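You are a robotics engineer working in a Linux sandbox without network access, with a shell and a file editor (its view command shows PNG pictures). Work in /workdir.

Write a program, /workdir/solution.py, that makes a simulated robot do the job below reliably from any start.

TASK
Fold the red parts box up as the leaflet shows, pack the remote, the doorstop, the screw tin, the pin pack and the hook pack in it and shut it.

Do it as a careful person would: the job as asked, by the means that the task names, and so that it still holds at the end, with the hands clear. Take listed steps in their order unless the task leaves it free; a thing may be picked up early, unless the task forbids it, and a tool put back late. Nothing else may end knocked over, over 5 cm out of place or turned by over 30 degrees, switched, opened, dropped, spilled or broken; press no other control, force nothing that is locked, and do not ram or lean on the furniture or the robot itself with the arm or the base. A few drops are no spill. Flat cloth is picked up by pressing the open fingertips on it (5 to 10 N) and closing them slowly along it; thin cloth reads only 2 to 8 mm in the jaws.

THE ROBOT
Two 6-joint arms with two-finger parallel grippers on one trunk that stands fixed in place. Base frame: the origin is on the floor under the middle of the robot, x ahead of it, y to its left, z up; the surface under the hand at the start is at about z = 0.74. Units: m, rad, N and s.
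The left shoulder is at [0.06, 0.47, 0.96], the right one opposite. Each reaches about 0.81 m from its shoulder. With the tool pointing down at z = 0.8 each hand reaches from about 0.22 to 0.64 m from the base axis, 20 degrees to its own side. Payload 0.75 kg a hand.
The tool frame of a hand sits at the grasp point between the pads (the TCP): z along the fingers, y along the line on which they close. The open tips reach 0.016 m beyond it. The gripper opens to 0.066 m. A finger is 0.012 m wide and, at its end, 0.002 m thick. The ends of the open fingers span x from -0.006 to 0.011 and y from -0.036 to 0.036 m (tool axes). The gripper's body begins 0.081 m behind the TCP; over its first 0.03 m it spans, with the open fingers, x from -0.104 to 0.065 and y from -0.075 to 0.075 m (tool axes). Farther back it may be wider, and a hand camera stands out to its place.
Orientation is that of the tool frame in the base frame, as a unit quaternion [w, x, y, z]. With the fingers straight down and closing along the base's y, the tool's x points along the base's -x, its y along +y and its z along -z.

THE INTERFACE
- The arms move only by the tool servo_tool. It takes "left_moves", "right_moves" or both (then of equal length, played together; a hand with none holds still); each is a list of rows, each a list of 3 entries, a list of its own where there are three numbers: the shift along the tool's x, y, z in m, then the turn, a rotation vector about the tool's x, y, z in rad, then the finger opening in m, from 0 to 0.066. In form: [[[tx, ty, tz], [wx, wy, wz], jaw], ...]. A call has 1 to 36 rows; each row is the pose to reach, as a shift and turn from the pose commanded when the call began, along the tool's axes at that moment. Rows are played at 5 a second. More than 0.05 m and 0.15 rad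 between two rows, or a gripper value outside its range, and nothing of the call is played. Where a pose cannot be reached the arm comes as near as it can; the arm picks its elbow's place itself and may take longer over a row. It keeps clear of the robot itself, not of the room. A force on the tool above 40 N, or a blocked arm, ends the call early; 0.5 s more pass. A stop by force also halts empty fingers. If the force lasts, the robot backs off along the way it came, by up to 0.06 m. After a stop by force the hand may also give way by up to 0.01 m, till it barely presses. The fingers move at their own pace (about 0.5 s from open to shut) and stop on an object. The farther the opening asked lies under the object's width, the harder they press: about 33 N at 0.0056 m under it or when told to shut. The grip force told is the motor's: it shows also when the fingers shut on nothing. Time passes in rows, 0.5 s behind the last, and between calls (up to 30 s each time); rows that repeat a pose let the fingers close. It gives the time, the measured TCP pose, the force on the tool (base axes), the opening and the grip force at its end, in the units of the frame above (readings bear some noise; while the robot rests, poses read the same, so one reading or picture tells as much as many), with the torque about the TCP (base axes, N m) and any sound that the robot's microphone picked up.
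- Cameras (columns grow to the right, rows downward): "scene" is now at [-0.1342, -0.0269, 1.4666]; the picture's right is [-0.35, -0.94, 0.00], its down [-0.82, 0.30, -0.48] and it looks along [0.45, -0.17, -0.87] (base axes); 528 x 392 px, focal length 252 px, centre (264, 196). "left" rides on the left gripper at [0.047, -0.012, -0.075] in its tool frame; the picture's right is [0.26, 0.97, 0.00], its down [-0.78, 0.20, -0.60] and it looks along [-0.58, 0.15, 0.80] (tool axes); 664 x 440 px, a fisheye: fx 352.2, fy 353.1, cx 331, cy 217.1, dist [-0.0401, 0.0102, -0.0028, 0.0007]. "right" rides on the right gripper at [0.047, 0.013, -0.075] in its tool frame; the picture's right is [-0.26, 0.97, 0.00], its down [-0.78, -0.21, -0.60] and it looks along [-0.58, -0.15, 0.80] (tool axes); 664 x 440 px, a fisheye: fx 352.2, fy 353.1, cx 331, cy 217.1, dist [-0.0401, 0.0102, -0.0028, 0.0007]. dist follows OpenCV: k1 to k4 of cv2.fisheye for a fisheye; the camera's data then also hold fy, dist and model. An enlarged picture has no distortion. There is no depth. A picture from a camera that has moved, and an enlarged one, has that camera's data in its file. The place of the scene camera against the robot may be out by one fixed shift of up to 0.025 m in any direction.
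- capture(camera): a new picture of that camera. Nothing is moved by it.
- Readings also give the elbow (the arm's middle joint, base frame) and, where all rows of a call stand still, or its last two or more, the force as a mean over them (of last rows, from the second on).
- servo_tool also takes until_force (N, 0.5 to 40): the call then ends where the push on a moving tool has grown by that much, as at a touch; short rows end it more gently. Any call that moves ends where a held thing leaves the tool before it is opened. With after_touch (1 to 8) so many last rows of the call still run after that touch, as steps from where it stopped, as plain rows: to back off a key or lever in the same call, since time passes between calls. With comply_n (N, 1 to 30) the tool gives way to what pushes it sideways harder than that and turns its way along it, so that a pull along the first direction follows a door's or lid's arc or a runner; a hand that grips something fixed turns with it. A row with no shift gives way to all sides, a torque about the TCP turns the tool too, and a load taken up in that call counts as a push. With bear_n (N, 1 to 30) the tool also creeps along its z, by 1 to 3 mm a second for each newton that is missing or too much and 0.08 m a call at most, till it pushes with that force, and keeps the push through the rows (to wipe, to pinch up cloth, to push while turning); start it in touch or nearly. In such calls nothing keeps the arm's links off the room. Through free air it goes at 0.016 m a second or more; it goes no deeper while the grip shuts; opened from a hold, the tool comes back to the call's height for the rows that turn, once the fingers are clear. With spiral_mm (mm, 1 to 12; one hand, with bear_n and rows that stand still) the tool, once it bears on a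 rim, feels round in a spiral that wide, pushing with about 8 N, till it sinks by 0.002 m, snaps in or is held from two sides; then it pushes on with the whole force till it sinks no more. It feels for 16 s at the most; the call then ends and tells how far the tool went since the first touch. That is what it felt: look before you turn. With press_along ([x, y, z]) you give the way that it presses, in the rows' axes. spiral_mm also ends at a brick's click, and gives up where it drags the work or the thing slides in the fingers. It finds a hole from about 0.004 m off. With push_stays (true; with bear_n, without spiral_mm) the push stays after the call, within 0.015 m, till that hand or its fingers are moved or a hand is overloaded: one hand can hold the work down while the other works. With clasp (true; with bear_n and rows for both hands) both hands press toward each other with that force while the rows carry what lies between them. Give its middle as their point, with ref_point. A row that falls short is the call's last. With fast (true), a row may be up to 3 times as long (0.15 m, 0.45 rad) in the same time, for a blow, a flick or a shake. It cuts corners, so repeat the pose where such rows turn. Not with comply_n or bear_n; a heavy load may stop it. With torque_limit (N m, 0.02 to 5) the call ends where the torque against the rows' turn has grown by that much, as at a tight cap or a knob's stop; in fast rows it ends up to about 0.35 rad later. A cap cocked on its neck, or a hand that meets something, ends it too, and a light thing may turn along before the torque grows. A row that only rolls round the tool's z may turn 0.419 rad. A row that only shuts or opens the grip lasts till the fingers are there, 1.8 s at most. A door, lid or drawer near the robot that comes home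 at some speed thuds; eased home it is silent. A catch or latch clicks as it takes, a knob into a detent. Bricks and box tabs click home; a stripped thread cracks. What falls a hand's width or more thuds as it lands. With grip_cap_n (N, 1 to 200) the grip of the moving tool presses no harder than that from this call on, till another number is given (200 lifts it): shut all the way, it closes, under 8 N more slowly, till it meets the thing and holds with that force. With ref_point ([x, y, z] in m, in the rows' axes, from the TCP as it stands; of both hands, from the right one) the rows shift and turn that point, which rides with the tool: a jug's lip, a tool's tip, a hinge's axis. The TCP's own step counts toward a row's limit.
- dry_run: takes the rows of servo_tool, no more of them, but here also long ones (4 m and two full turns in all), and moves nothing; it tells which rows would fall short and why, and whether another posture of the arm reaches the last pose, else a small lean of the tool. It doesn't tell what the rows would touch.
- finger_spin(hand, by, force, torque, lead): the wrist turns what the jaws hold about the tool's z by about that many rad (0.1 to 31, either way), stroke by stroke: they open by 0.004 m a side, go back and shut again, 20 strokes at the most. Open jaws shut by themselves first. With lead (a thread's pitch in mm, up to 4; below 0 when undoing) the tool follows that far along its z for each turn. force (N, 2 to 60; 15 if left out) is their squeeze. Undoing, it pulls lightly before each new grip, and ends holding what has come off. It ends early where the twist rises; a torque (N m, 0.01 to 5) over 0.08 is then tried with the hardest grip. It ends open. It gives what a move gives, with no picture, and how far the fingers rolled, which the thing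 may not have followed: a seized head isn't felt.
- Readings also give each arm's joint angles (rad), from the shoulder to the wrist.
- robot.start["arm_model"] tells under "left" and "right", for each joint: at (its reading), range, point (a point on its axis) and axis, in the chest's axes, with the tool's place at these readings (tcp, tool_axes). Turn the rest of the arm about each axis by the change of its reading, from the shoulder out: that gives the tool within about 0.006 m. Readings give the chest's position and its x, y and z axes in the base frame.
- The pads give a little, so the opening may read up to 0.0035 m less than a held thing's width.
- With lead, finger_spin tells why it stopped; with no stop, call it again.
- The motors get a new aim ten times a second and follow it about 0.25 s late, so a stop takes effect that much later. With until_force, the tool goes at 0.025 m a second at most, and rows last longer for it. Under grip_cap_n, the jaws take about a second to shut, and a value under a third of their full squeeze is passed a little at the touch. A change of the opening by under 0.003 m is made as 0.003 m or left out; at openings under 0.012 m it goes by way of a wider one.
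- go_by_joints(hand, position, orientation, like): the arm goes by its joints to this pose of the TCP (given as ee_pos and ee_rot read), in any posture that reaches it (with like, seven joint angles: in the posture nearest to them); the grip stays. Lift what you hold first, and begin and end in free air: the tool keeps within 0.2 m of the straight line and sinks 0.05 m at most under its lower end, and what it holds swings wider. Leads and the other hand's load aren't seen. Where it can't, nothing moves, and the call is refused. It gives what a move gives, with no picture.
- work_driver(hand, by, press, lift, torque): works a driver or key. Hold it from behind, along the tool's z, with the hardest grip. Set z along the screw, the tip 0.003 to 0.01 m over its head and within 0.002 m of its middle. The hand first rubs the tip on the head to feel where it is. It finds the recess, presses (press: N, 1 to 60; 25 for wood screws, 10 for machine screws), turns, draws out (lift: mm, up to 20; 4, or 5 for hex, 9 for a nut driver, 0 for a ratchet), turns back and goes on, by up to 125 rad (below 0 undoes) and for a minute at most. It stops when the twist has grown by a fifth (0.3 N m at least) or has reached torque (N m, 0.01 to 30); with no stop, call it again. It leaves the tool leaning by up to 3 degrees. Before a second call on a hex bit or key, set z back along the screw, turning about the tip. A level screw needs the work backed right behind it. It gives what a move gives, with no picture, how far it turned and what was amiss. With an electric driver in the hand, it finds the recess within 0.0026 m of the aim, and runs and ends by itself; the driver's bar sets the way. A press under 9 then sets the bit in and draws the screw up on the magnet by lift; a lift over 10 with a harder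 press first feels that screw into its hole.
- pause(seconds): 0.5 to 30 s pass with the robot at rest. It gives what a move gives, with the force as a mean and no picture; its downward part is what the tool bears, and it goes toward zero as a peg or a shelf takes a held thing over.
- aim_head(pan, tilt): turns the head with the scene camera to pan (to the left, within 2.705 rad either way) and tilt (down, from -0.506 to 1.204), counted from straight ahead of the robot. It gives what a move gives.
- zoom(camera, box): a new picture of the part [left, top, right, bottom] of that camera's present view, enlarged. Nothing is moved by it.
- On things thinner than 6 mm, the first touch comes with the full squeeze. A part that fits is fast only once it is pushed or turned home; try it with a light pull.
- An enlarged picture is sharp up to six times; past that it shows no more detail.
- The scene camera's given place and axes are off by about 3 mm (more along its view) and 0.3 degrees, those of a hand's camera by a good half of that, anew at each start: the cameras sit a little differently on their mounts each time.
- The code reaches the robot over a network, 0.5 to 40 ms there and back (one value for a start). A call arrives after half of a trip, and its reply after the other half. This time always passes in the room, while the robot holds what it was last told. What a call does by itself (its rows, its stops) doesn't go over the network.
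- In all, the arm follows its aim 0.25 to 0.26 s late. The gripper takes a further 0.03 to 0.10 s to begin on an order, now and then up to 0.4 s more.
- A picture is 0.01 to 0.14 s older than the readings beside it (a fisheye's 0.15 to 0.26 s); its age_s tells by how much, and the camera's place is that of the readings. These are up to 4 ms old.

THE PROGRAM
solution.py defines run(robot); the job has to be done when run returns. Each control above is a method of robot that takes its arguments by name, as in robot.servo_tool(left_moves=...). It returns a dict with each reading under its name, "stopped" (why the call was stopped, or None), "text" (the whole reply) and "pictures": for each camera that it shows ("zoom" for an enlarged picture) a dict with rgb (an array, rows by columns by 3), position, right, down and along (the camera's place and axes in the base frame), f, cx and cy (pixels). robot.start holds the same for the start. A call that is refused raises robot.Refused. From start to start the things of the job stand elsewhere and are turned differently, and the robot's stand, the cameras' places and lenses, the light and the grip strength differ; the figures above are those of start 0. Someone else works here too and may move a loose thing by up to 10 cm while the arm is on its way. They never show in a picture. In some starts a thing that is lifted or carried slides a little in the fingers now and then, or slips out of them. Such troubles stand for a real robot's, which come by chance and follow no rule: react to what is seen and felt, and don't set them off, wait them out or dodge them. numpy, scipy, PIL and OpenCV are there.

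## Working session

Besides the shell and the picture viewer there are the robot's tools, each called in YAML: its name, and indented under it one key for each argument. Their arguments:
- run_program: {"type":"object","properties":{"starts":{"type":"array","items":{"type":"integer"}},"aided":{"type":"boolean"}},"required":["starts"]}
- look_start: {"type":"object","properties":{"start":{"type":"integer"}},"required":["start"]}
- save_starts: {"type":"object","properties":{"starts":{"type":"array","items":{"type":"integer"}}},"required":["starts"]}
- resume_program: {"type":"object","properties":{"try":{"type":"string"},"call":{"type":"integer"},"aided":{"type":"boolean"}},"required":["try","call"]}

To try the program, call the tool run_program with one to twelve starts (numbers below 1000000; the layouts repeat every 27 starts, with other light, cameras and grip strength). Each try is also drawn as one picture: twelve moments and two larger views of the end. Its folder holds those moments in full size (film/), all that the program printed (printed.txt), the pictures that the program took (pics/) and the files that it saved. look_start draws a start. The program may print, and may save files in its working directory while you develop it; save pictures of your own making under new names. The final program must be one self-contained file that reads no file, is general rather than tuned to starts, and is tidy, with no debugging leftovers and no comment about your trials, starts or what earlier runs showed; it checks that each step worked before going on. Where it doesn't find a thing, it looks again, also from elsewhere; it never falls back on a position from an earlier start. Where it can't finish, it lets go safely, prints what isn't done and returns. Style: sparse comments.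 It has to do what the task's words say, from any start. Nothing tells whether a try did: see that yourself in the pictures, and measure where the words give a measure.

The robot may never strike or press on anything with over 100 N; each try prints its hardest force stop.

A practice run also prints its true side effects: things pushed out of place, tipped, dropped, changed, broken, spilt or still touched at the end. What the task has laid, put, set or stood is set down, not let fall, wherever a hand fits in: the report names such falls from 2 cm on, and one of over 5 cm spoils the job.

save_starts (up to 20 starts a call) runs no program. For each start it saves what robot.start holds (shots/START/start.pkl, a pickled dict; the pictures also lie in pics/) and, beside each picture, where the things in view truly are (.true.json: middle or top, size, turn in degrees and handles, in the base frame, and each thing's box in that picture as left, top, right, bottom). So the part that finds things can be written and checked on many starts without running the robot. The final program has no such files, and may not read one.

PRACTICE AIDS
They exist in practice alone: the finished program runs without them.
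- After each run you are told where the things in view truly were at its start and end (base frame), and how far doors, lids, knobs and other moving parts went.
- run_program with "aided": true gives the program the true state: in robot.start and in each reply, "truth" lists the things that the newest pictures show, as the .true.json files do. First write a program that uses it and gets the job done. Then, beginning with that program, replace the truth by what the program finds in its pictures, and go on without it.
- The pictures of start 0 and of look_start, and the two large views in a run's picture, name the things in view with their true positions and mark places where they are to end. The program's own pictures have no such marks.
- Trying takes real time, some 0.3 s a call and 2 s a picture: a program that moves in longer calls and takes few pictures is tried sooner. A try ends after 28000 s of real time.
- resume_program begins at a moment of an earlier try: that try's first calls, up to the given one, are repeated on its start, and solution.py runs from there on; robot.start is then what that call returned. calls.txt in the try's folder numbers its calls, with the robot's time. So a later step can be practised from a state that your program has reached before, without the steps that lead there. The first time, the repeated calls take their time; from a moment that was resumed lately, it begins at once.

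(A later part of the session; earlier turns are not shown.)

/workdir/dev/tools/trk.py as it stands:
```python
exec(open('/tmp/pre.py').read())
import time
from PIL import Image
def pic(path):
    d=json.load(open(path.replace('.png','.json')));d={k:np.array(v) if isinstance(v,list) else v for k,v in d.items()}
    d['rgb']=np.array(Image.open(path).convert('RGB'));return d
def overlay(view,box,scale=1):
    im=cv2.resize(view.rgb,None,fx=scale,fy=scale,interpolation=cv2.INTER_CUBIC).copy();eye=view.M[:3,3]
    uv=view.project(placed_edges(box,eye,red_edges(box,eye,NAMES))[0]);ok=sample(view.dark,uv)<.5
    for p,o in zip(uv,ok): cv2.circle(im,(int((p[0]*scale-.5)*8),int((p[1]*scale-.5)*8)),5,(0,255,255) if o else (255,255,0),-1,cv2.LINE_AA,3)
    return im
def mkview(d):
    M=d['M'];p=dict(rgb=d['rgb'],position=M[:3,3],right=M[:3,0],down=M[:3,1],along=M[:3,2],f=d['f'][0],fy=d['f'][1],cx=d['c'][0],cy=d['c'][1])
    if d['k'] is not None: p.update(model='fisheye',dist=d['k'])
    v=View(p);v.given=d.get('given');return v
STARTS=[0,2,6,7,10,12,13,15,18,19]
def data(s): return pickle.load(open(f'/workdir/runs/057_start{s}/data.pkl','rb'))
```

```bash
cd /workdir && cat src/65_pack.py
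```

```text
SLOTS = {'remote': (0.056, -0.004), 'doorstop': (0, 0.022), 'screw tin': (0, -0.053), 'pin pack': (-0.055, 0.034),
         'hook pack': (-0.055, -0.04)}
CELL, MAP_CORNER = 0.004, np.array([0.1, -0.7])
MAP = table_grid(CELL, x=(MAP_CORNER[0], 0.9), y=(MAP_CORNER[1], 0.6))
EASY, HARD = 5, 12
DRAG_JAW, MOST_DRAGS = 0.004, 4
PINCH = np.array([0.004, 0, TIP - 0.004])


def cells(X):
    i = np.clip(np.round((X[..., :2] - MAP_CORNER) / CELL).astype(int), 0, np.array(MAP.shape[:2]) - 1)
    return i[..., 0], i[..., 1]


def disc(radius):
    n = int(round(radius / CELL))
    return (np.hypot(*np.mgrid[-n:n + 1, -n:n + 1]) < n + 0.3).astype(np.uint8)


def solid(name, z=1):
    """Points that fill a thing's footprint, at its top or bottom."""
    length, width, height = SIZES[name]
    X = np.mgrid[-length / 2:length / 2:36j, -width / 2:width / 2:16j, :1].reshape(3, -1).T + EZ * height * z
    return X[norm(X[:, :2], axis=1) < width / 2 + 0.001] if name == 'screw tin' else X


def heights_of(X):
    heights = np.zeros(MAP.shape[:2], np.float32)
    np.maximum.at(heights, cells(X), X[:, 2] - TABLE)
    return heights


def strangers(view, box, things):
    """How high everything else on the table may stand, from what hides the table in the picture."""
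    rgb, _, saturation = balanced(view)
    light, frames = rgb.max(2), box.frames()
    other = ((saturation > 0.13) | (light < 0.55) | (abs(light / cv2.GaussianBlur(light, (0, 0), 2.5) - 1) > 0.05)).astype(np.uint8)
    ours = [apply(M, np.r_[solid(name), solid(name, 0)]) for name, M in things.items()]
    ours += [apply(frames[name], np.insert(PANELS[name][3], 2, 0, axis=1)) for name in NAMES]
    for X in ours:
        uv = view.project(np.concatenate([X + step for step in ring(0.012, 0, 8)]))
        cv2.fillConvexPoly(other, cv2.convexHull(uv.astype(np.int32)), 0)
    other = cv2.morphologyEx(other, cv2.MORPH_CLOSE, cv2.getStructuringElement(cv2.MORPH_ELLIPSE, (17, 17)))
    levels = []
    for z in np.arange(0, 0.2, 0.01):
        uv = (view.project(MAP + EZ * z) - 0.5).astype(np.float32)
        levels.append(cv2.remap(other, uv[..., 0], uv[..., 1], cv2.INTER_NEAREST))
    tall = 0.01 * np.cumprod([cv2.erode(level, disc(0.016)) for level in levels], axis=0).sum(0).astype(np.float32)
    low = cv2.morphologyEx(levels[0] & levels[1], cv2.MORPH_OPEN, disc(0.008))
    return np.max([cv2.dilate(tall, disc(0.02)), 0.03 * low, 0.05 * (MAP[..., 0] < BODY_FRONT + 0.01)], axis=0)


def table_edge(view):
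    """How far ahead the table begins, or comes out from under the robot."""
    grid = table_grid(0.002, x=(0.21, 0.42), y=(-0.1, 0.4))
    light = np.log(sample(view.lum, view.project(grid)) + 5)
    rise = np.percentile(light[3:] - light[:-3], 35, axis=1)
    return grid[2:-1, 0, 0][rise > 0.1].max(initial=0.21)


def hand_points(jaw):
    fingers = [[0.004 + x * (0.005 + 0.33 * min(back, 0.05)), side * (jaw / 2 + 0.001 + y * (0.002 + 0.3 * back)), TIP - back]
               for back in np.arange(0, 0.1, 0.006) for x in (-1, 0, 1) for y in (0, 1) for side in (-1, 1)]
    parts = [np.mgrid[-0.04:0.04:7j, -0.08:0.08:13j, -0.11:-0.08:2j], np.mgrid[-0.11:0.07:15j, -0.03:0.03:5j, -0.12:-0.075:3j],
             np.mgrid[-0.05:0.05:5j, -0.05:0.05:5j, -0.24:-0.12:5j]]
    return np.concatenate([fingers] + [part.reshape(3, -1).T for part in parts])


class Clutter:
    """Heights on the table of what must not be touched and of the things that may be nudged, and the grasps that missed."""

    def __init__(self, others, edge, box, things, but, misses):
        self.edge, self.misses, frames = edge, misses, box.frames()
        self.relay = np.array([max(0.33, edge + 0.055), 0, TABLE])
        card = np.concatenate([apply(frames[name], RIM_AT[RIM_PANEL == k]) for k, name in enumerate(NAMES)])
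        card = heights_of(card[card[:, 2] > TABLE + 0.01])
        self.firm = np.maximum(others, cv2.morphologyEx(card, cv2.MORPH_CLOSE, disc(CELL)))
        rest = [apply(M, solid(name)) for name, M in things.items() if name != but]
        self.loose = heights_of(np.concatenate(rest + [np.zeros((0, 3))]))
        self.shunned = np.max([cv2.dilate(others, disc(0.008)), cv2.dilate(card, disc(0.024)), cv2.dilate(self.loose, disc(0.012))], axis=0)

    def bears(self, p):
        """Whether a thing with its middle at p lies safely on the table."""
        return p[0] > max(self.edge + 0.05, 0.29)

    def hits(self, X):
        i, z = cells(X), X[..., 2] - TABLE
        return 4 * (self.firm[i] > np.maximum(z, 0)).sum() + (self.loose[i] > np.maximum(z, 0)).sum() + 4 * (z < -0.002).sum()


def within_reach(arm, M):
    """A quick test by the wrist's distance from the shoulder."""
    upper, fore, hand = (norm(b - a) for a, b in zip(arm.points[[1, 2, 4]], [*arm.points[[2, 4]], arm.home[:3, 3]]))
    return norm(M[:3, 3] - hand * M[:3, 2] - arm.points[1]) < upper + fore


def grasps(arm, name, T, clutter, tilts, slopes=(0,), skews=(0,)):
    """(cost, pose, opening) of the ways to take the thing at T, cheapest first."""
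    width, found = SIZES[name][1], []
    middle = apply(T, [0.012 * (name == 'doorstop'), 0, 0])
    spins, skews = (range(0, 360, 15), (0,)) if name == 'screw tin' else ((0, 180), skews)
    for spin, tilt, slope, twist in itertools.product(spins, tilts, slopes, skews):
        R = T[:3, :3] @ turn(EZ, spin + twist) @ turn(EX, slope) @ turn(EY, -tilt) @ DOWN
        height = 0.008 + 0.002 * abs(sind(tilt)) + width / 2 * abs(sind(slope)) - 0.002 * (slope != 0)
        M = pose(middle + EZ * height - R @ PINCH, R)
        if within_reach(arm, M):
            least = width / cosd(twist) + 0.01 * abs(sind(twist)) + SIZES[name][2] * abs(sind(slope))
            cost, jaw = min((0.3 * clutter.hits(apply(M, hand_points(jaw))) + 0.01 / max(jaw - least, 0.001), jaw)
                            for jaw in np.minimum(least + np.array([0.024, 0.016, 0.01]), OPEN))
            cost += 2.5 * sum(norm(M - miss) < 0.05 for miss in clutter.misses)
            found.append((cost + (tilt / 30) ** 2 + (slope / 9) ** 2 + (twist / 15) ** 2, M, jaw))
    return sorted(found, key=lambda grasp: grasp[0])


def hover_over(M):
    return lifted(M @ pose([0, 0, -0.03]), 0.025)


def carry_way(name, T, G, goal, clutter):
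    """The hand's lowest clear way from the grasp G on the thing at T to where the thing lies at goal."""
    end = goal @ inv(T) @ G
    X = np.r_[hand_points(SIZES[name][1]), apply(inv(G) @ T, solid(name, 0))]
    X = np.concatenate([apply(M, X) for M in [G] + between(G, end, 0.01, 0.1)])
    height = min((TABLE + clutter.shunned[cells(X)] - X[:, 2]).max(), 0.14) + 0.015
    return [G, lifted(G, height), lifted(end, height), end]


def feasible(arm, way):
    q, ease = arm.posture([lifted(hover_over(way[0]), 0.09), hover_over(way[0])] + way + [lifted(way[-1], 0.09)])
    return q if ease > 0.03 else None


def into_box(arm, box, name, T, clutter):
    """A plan for one hand to carry the thing to its place in the box."""
    slot, width = box.B @ pose([*SLOTS[name], CARD]), SIZES[name][1]
    if clutter.loose[cells(apply(slot @ pose(R=turn(EZ, 90)), 0.7 * solid(name)))].any():
        return None
    for cost, G, jaw in grasps(arm, name, T, clutter, (0, 10, 18, -10))[:16]:
        for spin in sorted((90, -90), key=lambda spin: -G[:3, 1] @ slot[:3, :3] @ turn(EZ, spin) @ EY):
            twist = yaw_of(G @ pose(R=DOWN)) - yaw_of(T) if name == 'screw tin' else 0
            goal = slot @ pose(R=turn(EZ, spin - np.degrees(twist)))
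            end = apply(goal @ inv(T) @ G, hand_points(width))
            if cost < 4 and not (clutter.firm[cells(end)] > np.maximum(end[:, 2] - TABLE, 0.01) + 0.006).any():
                way = carry_way(name, T, G, goal, clutter)
                q = feasible(arm, way)
                if q is not None:
                    return arm, q, jaw, way, goal


def to_relay(arm, other, name, T, clutter, limit):
    """A plan for one hand to set the thing down where the other one reaches it."""
    options = [g for g in grasps(arm, name, T, clutter, (0, 10, 18, 26, 32, 38, -10), (0, 8, 15, -8, -15), (0, 12, 24, -12, -24))
               if g[0] < limit]
    spots = sorted(filter(clutter.bears, square(clutter.relay + [0.02, 0.01, 0], 0.1, 0.02)), key=lambda p: norm(p - clutter.relay))
    room = np.r_[solid(name, 0)[::5] * [1, 1.9, 1], solid(name, 0)[::5] * [1 + 0.03 / SIZES[name][0], 1, 1]]
    for _, G, jaw in [g for g in options if feasible(arm, [g[1]]) is not None][:4]:
        swing = np.arctan2(*(spots[0] - arm.points[0])[1::-1]) - np.arctan2(*(T[:3, 3] - arm.points[0])[1::-1])
        for p, more in itertools.product(spots, (0, 25, -25, 50, -50, 90, -90)):
            goal = pose(p, turn(EZ, np.degrees(swing) + more) @ T[:3, :3])
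            end = goal @ inv(T) @ G
            if (norm((p - other.points[0])[:2]) < 0.575 and within_reach(arm, end)
                    and not clutter.hits(np.r_[apply(goal, room), apply(end, hand_points(jaw))])):
                way = carry_way(name, T, G, goal, clutter)
                q = feasible(arm, way)
                if q is not None:
                    return arm, q, jaw, way, goal


def forearm(arm, M, q):
    """Points along the underside of the forearm while the tool is at M."""
    P = arm.chain(arm.solve(M, q)[0])[3]
    return np.concatenate([np.linspace(P[2], P[4], 20) + step for step in ring(0.03, -0.04, 6)])


def drag_poses(arms, name, T):
    """Poses of the shut fingertips on a thing's top, the most upright and central first."""
    top = apply(T, [0.036 * (name == 'doorstop'), 0, SIZES[name][2]])
    tilts = (0, -12) if T[0, 3] < 0.29 else (15, 22, 28, 35, 42, 49, 55)
    options = itertools.product(tilts, (0, 12, -12, 24, -24, 34, -34, 44, -44), (0,) if name == 'doorstop' else (0, 0.009))
    for tilt, side, off in sorted(options, key=lambda o: np.hypot(*o[:2]) + 900 * o[2]):
        for p, spin, arm in itertools.product(top + ring(off, 0, 4 if off else 1), (0, 180, 90, -90, 45, -45, 135, -135), arms):
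            G = tips_at(p, leaning(arm, p, tilt, spin, side))
            if within_reach(arm, G):
                yield arm, G


def to_drag(arms, name, T, clutter):
    """A way for the fingertips to press on a thing's top and draw it toward the relay place, or off the robot's body."""
    way = EX if T[0, 3] < 0.29 else unit((clutter.relay - T[:3, 3]) * [1, 1, 0])
    bottom, hand = apply(T, 1.1 * solid(name, 0)[::5]), hand_points(DRAG_JAW)

    def clear(X, pull):
        return not any(clutter.hits(X + t * pull) for t in np.linspace(0.2, 1, 5))
    pulls = [0.07 * turn(EZ, swerve) @ way for swerve in (0, 20, -20, 40, -40, 60, -60)]
    pulls = [pull for pull in pulls if clutter.bears(T[:3, 3] + pull) and clear(bottom[bottom[:, 0] > BODY_FRONT + 0.01], pull)]
    for arm, G in drag_poses(arms, name, T):
        X = apply(G, hand)
        if not clutter.hits(X) and not clutter.hits(apply(hover_over(G), hand)):
            for pull in itertools.islice((pull for pull in pulls if clear(X, pull)), 2):
                q = feasible(arm, [G, pose(pull) @ G])
                if q is not None and not any(clutter.hits(forearm(arm, M, q)) for M in (G, pose(pull) @ G)):
                    return arm, q, G, pull


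def drag(rig, arm, q, G, pull):
    rig.travel(arm, lifted(hover_over(G), 0.09), q)
    rig.move(arm, [(hover_over(G), DRAG_JAW), lifted(G, 0.008)], grip_cap_n=200)
    rig.settle(arm, 0.002, 2)
    way = [G, G, pose(pull) @ G]
    rig.move(arm, [(M, DRAG_JAW, pushing(M, M[:3, 3], 2 * unit(pull) * (k > 1) - 7 * EZ)) for k, M in enumerate(way)], step=0.007)
    show(rig, arm, 'dragged')  # dbg
    lift_off(rig, arm)


def hand_sees(rig, arm, name, T):
    """How far from T the hand's camera sees the thing, and how clearly."""
    seen, score = fit_thing(rig.hand_view(arm), name, T, 0.015, yaw_of(T) + np.radians([-6, -3, 0, 3, 6]))
    print('   hand sees', name, round(score, 2), np.round((seen - T)[:3, 3] * 1000, 1), np.degrees(wrap(yaw_of(seen) - yaw_of(T))).round(1), 'z', np.round(arm.goal[:3, 2], 2))  # dbg
    return (seen - T)[:3, 3], score


def fetch(rig, name, T, plan, trust):
    """Take the thing at T and set it down as planned. Tells whether it is set down, missed or lost."""
    arm, q, jaw, (G, up, over, end), _ = plan
    hover, outcome = hover_over(G), 'missed'
    rig.travel(arm, lifted(hover, 0.09), q)
    rig.move(arm, [(hover, OPEN), hover, hover], grip_cap_n=200)
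    off, score = hand_sees(rig, arm, name, T)
    try:
        if score > 0.55:
            G, up = pose(off) @ G, pose(off) @ up
        elif not trust:
            raise Stopped('the thing is not there')
        rig.move(arm, [(lifted(G, 0.025), jaw)] * 2)
        rig.settle(arm, 0.0015, 2)
        off_now, score_now = hand_sees(rig, arm, name, T)
        if not trust and (score_now < 0.55 * score or norm(off_now - off) > 0.008):
            raise Stopped('the thing has moved')
        rig.move(arm, [G, G], step=0.008)
        rig.settle(arm, 0.002, 1)
        show(rig, arm, 'down')  # dbg
        if (arm.where() - G)[2, 3] > 0.009:
            raise Stopped('a finger stands on something')
        rig.move(arm, [(G, 0)] * 8, grip_cap_n=9)
        show(rig, arm, 'grip')  # dbg
        if not 0.012 < arm.width < jaw - 0.003:
            raise Stopped('nothing is held')
        outcome, end = 'lost', lifted(end, (arm.where() - G)[2, 3])
        rig.move(arm, [up], step=0.008, carrying=True)
        rig.move(arm, [over, lifted(end, 0.028)], carrying=True)
        rig.settle(arm, 0.0015, 2)
        rig.move(arm, [lifted(end, -0.001)] * 3, step=0.007, carrying=True)
        show(rig, arm, 'set');truth_of(rig, name)  # dbg
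        if arm.width < 0.012 or (arm.where() - end)[2, 3] > 0.012:
            raise Stopped('the thing is not down')
        outcome = 'set down'
    except Stopped as why:
        print('   stopped:', why)  # dbg
        if outcome == 'lost' and arm.width > 0.012 and arm.squeeze > 2:
            with contextlib.suppress(Stopped):
                rig.move(arm, [lifted(arm.goal, (up - arm.goal)[2, 3]), up, G, G], step=0.01, carrying=True)
    with contextlib.suppress(Stopped):
        rig.move(arm, [(arm.goal, min(max(arm.width, SIZES[name][1]) + 0.009, OPEN))] * 6)
    rig.move(arm, [arm.goal, lifted(arm.goal, 0.03)], step=0.01)
    rig.move(arm, [lifted(arm.goal, 0.06)], step=0.025)
    return outcome


def covers(box, name, M, other):
    """Whether the thing at M lies on the other one's place in the box."""
    X = apply(inv(box.B @ pose([*SLOTS[other], 0], turn(EZ, 90))) @ M, solid(name))
    return (abs(X[:, :2]) < np.array(SIZES[other][:2]) / 2 - 0.002).all(1).any()


def look_at_things(rig, box, known):
    """The poses of the things that are to be seen, the heights of everything else, and the table's edge."""
    clear_hands(rig)
    locate(rig, box)
    shelf, inside = rig.zoom(SHELF), apply(box.B, [[x, y, CARD] for x in (-0.16, 0.16) for y in (-0.3, 0.12)])
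    views = [(rig.zoom(inside), inside), (shelf, SHELF)]
    things = {name: find_thing(rig, box, name, views, known.get(name)) for name in SIZES}
    things = {name: M for name, M in things.items() if M is not None}
    if all(is_packed(box, name, M) for name, M in things.items()):
        things |= find_by_hand(rig, box, [name for name in SIZES if name not in things])
    return things, strangers(shelf, box, things), table_edge(shelf)


def pack_things(rig, box):
    things, missed, lost, drags, misses = {}, {}, set(), [], []

    def work_on(name, limit, others, edge):
        T, clutter = things[name], Clutter(others, edge, box, things, name, misses)
        if limit > EASY and name != 'remote' and drags.count(name) < MOST_DRAGS and not on_card(box, T[:3, 3]):
            way = to_drag(rig.arms, name, T, clutter)
            if way:
                print('PLAN drag', name, way[0].name)  # dbg
                drags.append(name)
                drag(rig, *way)
                return True
        plan = (into_box(rig.right, box, name, T, clutter) or to_relay(rig.left, rig.right, name, T, clutter, limit)
                or to_relay(rig.right, rig.right, name, T, clutter, limit))
        if plan:
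            print('PLAN', name, plan[0].name)  # dbg
            outcome = fetch(rig, name, T, plan, name in missed and norm(missed[name] - T[:3, 3]) < 0.004)
            lost.discard(name)
            if outcome == 'set down':
                things[name] = plan[-1]
            elif outcome == 'lost':
                lost.add(name)
            else:
                missed[name] = T[:3, 3]
                misses.append(plan[3][0])
        return bool(plan)

    for _ in range(30):
        with contextlib.suppress(Stopped):
            keep_at(rig, box, HOME, 0.03 if things else 0.015)
            things, *scene = look_at_things(rig, box, things)
            outside = [name for name, M in things.items() if not is_packed(box, name, M)]
            blocks = {other: name for name, M in things.items() for other in outside if other != name and covers(box, name, M, other)}
            due = [*blocks.values(), *(name for name in outside if name not in blocks)]
            queue = [(name, EASY) for name in [*lost & set(things), *due]] + [(name, HARD) for name in due]
            if not any(work_on(name, limit, *scene) for name, limit in queue):
                break
    left_out = [name for name in SIZES if name not in things or not is_packed(box, name, things[name])]
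    if left_out:
        raise Failed('not packed: ' + ', '.join(left_out))
```

```bash
cd /workdir && cat /tmp/r5.py; echo ------; cat /tmp/r8.py; echo -----; cat dev/tools/cover.py; ls dev dev/tools; cat go.sh; cat build.py
```

```text
import sys
__name__='x'
exec(open('/workdir/dev/tools/cover.py').read())
COL={1:.34,3:.24,4:.34,11:.29}
scenes={}
def get(col):
    k=int(np.argmin([abs(c-col) for _,c in RUNS]))
    if k not in scenes: scenes[k]=scene(*RUNS[k])
    rig,box,others,cyl=scenes[k];d=col-RUNS[k][1];cyl=cyl+[0,d,0,0]
    return rig,box,np.roll(others,int(round(d/CELL)),1),cyl
for s in map(int,sys.argv[1:]):
    A=ALL[s];col=([t['centre'][1] for n,t in A.items() if n in('top hub','new brake','narrow film roll')]+[COL.get(s)])[0]
    hubx=([t['centre'][0] for n,t in A.items() if n in('top hub','tension knob')]+[.33])[0];rig,box,others,cyl=get(col);dx=hubx-.33;cyl=cyl+[dx,0,0,0];others=np.maximum(np.roll(others*(MAP[...,0]>.26),int(round(dx/CELL)),0),.05*(MAP[...,0]<BODY_FRONT+.01)).astype(np.float32)
    things={n:flat_pose(*A[n]['centre'][:2],np.radians(A[n]['yaw']+(0 if n in('doorstop','screw tin') else 90))) for n in SIZES}
    log,drags,gap=[],[],1
    for _ in range(25):
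        due=[n for n,M in things.items() if not is_packed(box,n,M)];did=False
        for name,limit in [(n,EASY) for n in due]+[(n,HARD) for n in due]:
            T=things[name];cl=Clutter(others,hubx-.085,box,things,name,[])
            if limit>EASY and name!='remote' and drags.count(name)<MOST_DRAGS:
                w=to_drag(rig.arms,name,T,cl)
                if w:
                    _,q,G,pull=w;gap=min(gap,swept([lifted(hover_over(G),.09),hover_over(G),G,pose(pull)@G],DRAG_JAW,cyl));things[name]=pose(pull)@T;drags.append(name);log.append(name[:3]+':DRAG'+w[0].name[0]+'%.0f'%np.degrees(np.arccos(-G[2,2])));did=True;break
            p=into_box(rig.right,box,name,T,cl);kind='box'
            if not p: p=to_relay(rig.left,rig.right,name,T,cl,limit) or to_relay(rig.right,rig.right,name,T,cl,limit);kind='rel'
            if p:
                gap=min(gap,swept([lifted(hover_over(p[3][0]),.09),hover_over(p[3][0])]+p[3],p[2],cyl));things[name]=p[-1];did=True
                if kind=='rel': log.append(name[:3]+':'+p[0].name[0]+'!'*(limit>EASY))
                break
        if not did: break
    print(s,col,'DEAD '+str(due) if due else 'ok',' '.join(log),'gap %.3f'%gap,flush=True)
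------
import sys
__name__='x'
exec(open('/workdir/dev/tools/cover.py').read())
num=lambda f:int(f.split('/')[-1].split('_')[0])
d='/workdir/runs/088_start24';rig,x=load(Dummy,d+'/ck_fold_lid_edges.pkl');L,R=rig.arms
box=Box(None);box.__dict__.update(x['box']);box.B=flat_pose(.392,-.18,0)
zs=sorted(glob.glob(d+'/pics/*_zoom.png'),key=num);v=View(pic(zs[-7]));v.M=rig.scene_shift@v.M
T=flat_pose(.609,.121,np.radians(176));others=strangers(v,box,{'pin pack':T});cl=Clutter(others,table_edge(v),box,{'pin pack':T},'pin pack',[])
cyl=np.array([(.55,.193,.029,.1),(.45,.193,.027,.032),(.465,.328,.007,.154)])
if len(sys.argv)>1:
  im=cv2.applyColorMap(np.clip(cl.firm*1700,0,255).astype(np.uint8),cv2.COLORMAP_JET);im[cells(apply(T,solid('pin pack')))]=255;im[cells(ring(.029,0,60)+[.55,.193,0])]=0
  cv2.imwrite('/tmp/m.png',cv2.resize(im[::-1,::-1][30:130,40:190],None,fx=6,fy=6,interpolation=0));print(cl.firm.max(),cl.firm[cells(np.array([.55,.193]))],np.round(L.error*1000))
  p=apply(T,[0,0,.02]);way=unit((RELAY-p)*[1,1,0]);hand=hand_points(.016);bottom=apply(T,1.1*solid('pin pack',0)[::5]);rows=[]
  for tilt,side,spin in itertools.product((15,25,30,35,42,49,55),(0,12,-12,24,-24,30,-30,36,-36,44,-44),range(0,360,45)):
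    G=tips_at(p,leaning(L,p,tilt,spin,side))
    if not within_reach(L,G): continue
    X=apply(G,hand);h0=cl.hits(np.r_[X,apply(hover_over(G),hand)])
    h,sw=min((sum(cl.hits(np.r_[X,bottom]+t*.07*turn(EZ,sw)@way) for t in np.linspace(.2,1,5)),sw) for sw in (0,20,-20,40,-40,60,-60))
    if h0+h<30:
        pull=.07*turn(EZ,sw)@way;w=[G,pose(pull)@G];e=L.posture([lifted(hover_over(G),0.09),hover_over(G)]+w+[lifted(w[-1],.09)])[1]
        rows.append((h0+h,tilt,side,spin,sw,round(e,2),round(L.posture([G])[1],2),round(swept([hover_over(G)]+w,.016,cyl),3)))
  for r in sorted(rows)[:28]: print(*r)

if len(sys.argv)==1:
  for dx,dy in itertools.product((-.008,0,.008,.016),(0,.006,.012)):
    t0=time.time();log,ok,gap=solve(rig,box,others,cyl,'pin pack',pose([dx,dy,0])@T);print(dx,dy,log,ok,round(gap,3),'%.0f s'%(time.time()-t0))
-----
# offline: can the planner bring a thing from a random place into the box?
import sys
exec(open('/tmp/trk.py').read())
ALL=pickle.load(open('/workdir/dev/all_truth27.pkl','rb'))
def scene(run,col):
    s=int(run.split('start')[1]);d='/workdir/runs/'+run
    class Rb: Refused=Exception;start=pickle.load(open(f'/workdir/shots/{s}/start.pkl','rb'))
    rig=Rig(Rb);num=lambda f:int(f.split('/')[-1].split('_')[0])
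    zs=sorted(glob.glob(d+'/pics/*_zoom.png'),key=num);hs=[h for h in sorted(glob.glob(d+'/pics/*_right.png'),key=num) if num(h)<num(zs[-1])]
    after=[z for z in zs if num(z)>num(hs[-1])]
    t=ALL[s]['red parts box'];Bt=flat_pose(*t['centre'][:2],np.radians(t['yaw']-180))
    v0=View(pic(zs[0]));B=search_blank(View(pic(sorted(glob.glob(d+'/pics/*_scene.png'),key=num)[1])));M=fit_camera(v0,B)[0];shift=Bt@M@inv(v0.M)
    box=Box(flat_pose(.385,-.18,0));box.angle.update({f'{a} {b} ear':88 for a in('near','far') for b in('front','back')},near=89,far=89,front=90,top=80,inner=100,flap=69);box.angle['near wing']=box.angle['far wing']=88
    v=View(pic(after[0]));v.M=shift@v.M;read_box(v,box,{})
    v=View(pic(after[1]));v.M=shift@v.M
    things={'pin pack':flat_pose(.599,.118,np.radians(175))} if s==24 else {}
    cyl=[(.33,col,.027,.032),(.44,col,.027,.032),(.54,col,.029,.1),(.33,col+.09,.022,.024),(.33,col+.185,.027,.032),(.455,col+.135,.068,.012),(.455,col+.135,.007,.154)]
    return rig,box,strangers(v,box,things),np.array(cyl)
def depth(X,cyl):
    r=np.hypot(X[:,None,0]-cyl[:,0],X[:,None,1]-cyl[:,1])-cyl[:,2];z=X[:,None,2]-TABLE-cyl[:,3]
    return np.where((r>0)&(z>0),np.hypot(r,z),np.maximum(r,z)).min()
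def swept(way,jaw,cyl,extra=np.zeros((0,3))):
    H=np.r_[hand_points(jaw),extra]
    return min(depth(apply(M,H),cyl) for A,B in zip(way,way[1:]) for M in [A]+between(A,B,.01,.1))
def solve(rig,box,others,cyl,name,T):
    log,drags,gap=[],0,1
    for _ in range(7):
        cl=Clutter(others,EDGE_X,box,{name:T},name,[]);done=False
        for limit in (EASY,HARD):
            if limit>EASY and name!='remote' and drags<MAXD:
                w=to_drag(rig.arms,name,T,cl)
                if w:
                    _,q,G,pull=w;gap=min(gap,swept([lifted(hover_over(G),.09),hover_over(G),G,pose(pull)@G,lifted(pose(pull)@G,.1)],DRAG_JAW,cyl))
                    T=pose(pull)@T;drags+=1;log.append('drag'+w[0].name[0]+'%.0f'%np.degrees(np.arccos(-G[2,2])));done=True;break
            p=into_box(rig.right,box,name,T,cl)
            if p: return log+['box'],True,min(gap,swept([hover_over(p[3][0])]+p[3],p[2],cyl))
            p=to_relay(rig.left,rig.right,name,T,cl,limit) or to_relay(rig.right,rig.right,name,T,cl,limit)
            if p:
                gap=min(gap,swept([lifted(hover_over(p[3][0]),.09),hover_over(p[3][0])]+p[3],p[2],cyl));T=p[-1];log.append('relay'+p[0].name[0]+('!' if limit>EASY else ''));done=True;break
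        if not done: break
    return log,False,gap
EDGE_X=.245
MAXD=globals().get('MOST_DRAGS',2)
RUNS=[('085_start26',.14),('085_start24',.19),('085_start23',.24),('085_start25',.29),('082_start22',.34)]
def samples(k,cyl,col,n):
    rng=np.random.default_rng(k);out=[]
    while len(out)<n:
        name=list(SIZES)[rng.integers(5)];T=flat_pose(rng.uniform(.3,.68),col-rng.uniform(.03,.2),rng.uniform(-np.pi,np.pi));X=apply(T,solid(name,0))
        if T[0,3]<.5 and rng.random()<.6: continue
        if depth(X,cyl)>.015 and X[:,1].min()>-.07: out.append((name,T))
    return out
if __name__=='__main__':
    for k in map(int,sys.argv[2:]):
        run,col=RUNS[k];rig,box,others,cyl=scene(run,col);bad=0;t0=time.time()
        todo=samples(k,cyl,col,int(sys.argv[1]))+([('pin pack',flat_pose(.599,.118,np.radians(175)))] if k==1 else [])
        for name,T in todo:
            log,ok,gap=solve(rig,box,others,cyl,name,T);bad+=not ok
            if not ok or gap<.003 or T[0,3]==.599: print(run,name,np.round(T[:2,3],3),round(np.degrees(yaw_of(T))),'dy %.3f'%(T[1,3]-col),'reach %.2f'%norm(T[:2,3]-[.06,.47]),log,'OK' if ok else 'DEAD','gap %.3f'%gap,flush=True)
        print(run,'dead',bad,'of',len(todo),'%.0f s'%(time.time()-t0),flush=True)
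dev:
all_truth.pkl
all_truth27.pkl
base.py
cal.pkl
dbg.py
e1.py
e10.py
e11.py
e12.py
e13.py
e14.py
e15.py
e16.py
e17.py
e18.py
e19.py
e2.py
e20.py
e21.py
e22.py
e23.py
e24.py
e25.py
e26.py
e27.py
e28.py
e29.py
e3.py
e30.py
e31.py
e32.py
e33.py
e34.py
e35.py
e36.py
e37.py
e38.py
e4.py
e5.py
e6.py
e7.py
e8.py
e9.py
final_v1.py
final_v2.py
fit1.py
full.py
kin.py
lay.py
layouts.py
poses.pkl
tools

dev/tools:
cover.py
lint.py
pre.py
t1.py
t2.py
t3.py
trk.py
#!/bin/bash
cd /workdir; cat src/*.py dev/dbg.py dev/$1.py > solution.py; python3 -m py_compile solution.py
import glob,re,sys
src=''.join(open(f).read() for f in sorted(glob.glob('/workdir/src/*.py')))
out=[l for l in src.split('\n') if not l.rstrip().endswith('# dbg')]
s='\n'.join(out)
s=re.sub(r'except (\w+) as why:\n(?=(\s+)(?!.*why)(?:.*\n)(?:\2(?!.*why).*\n)*(?!\2))',r'except \1:\n',s)
open(sys.argv[1] if sys.argv[1:] else '/workdir/solution.py','w').write(s)
```

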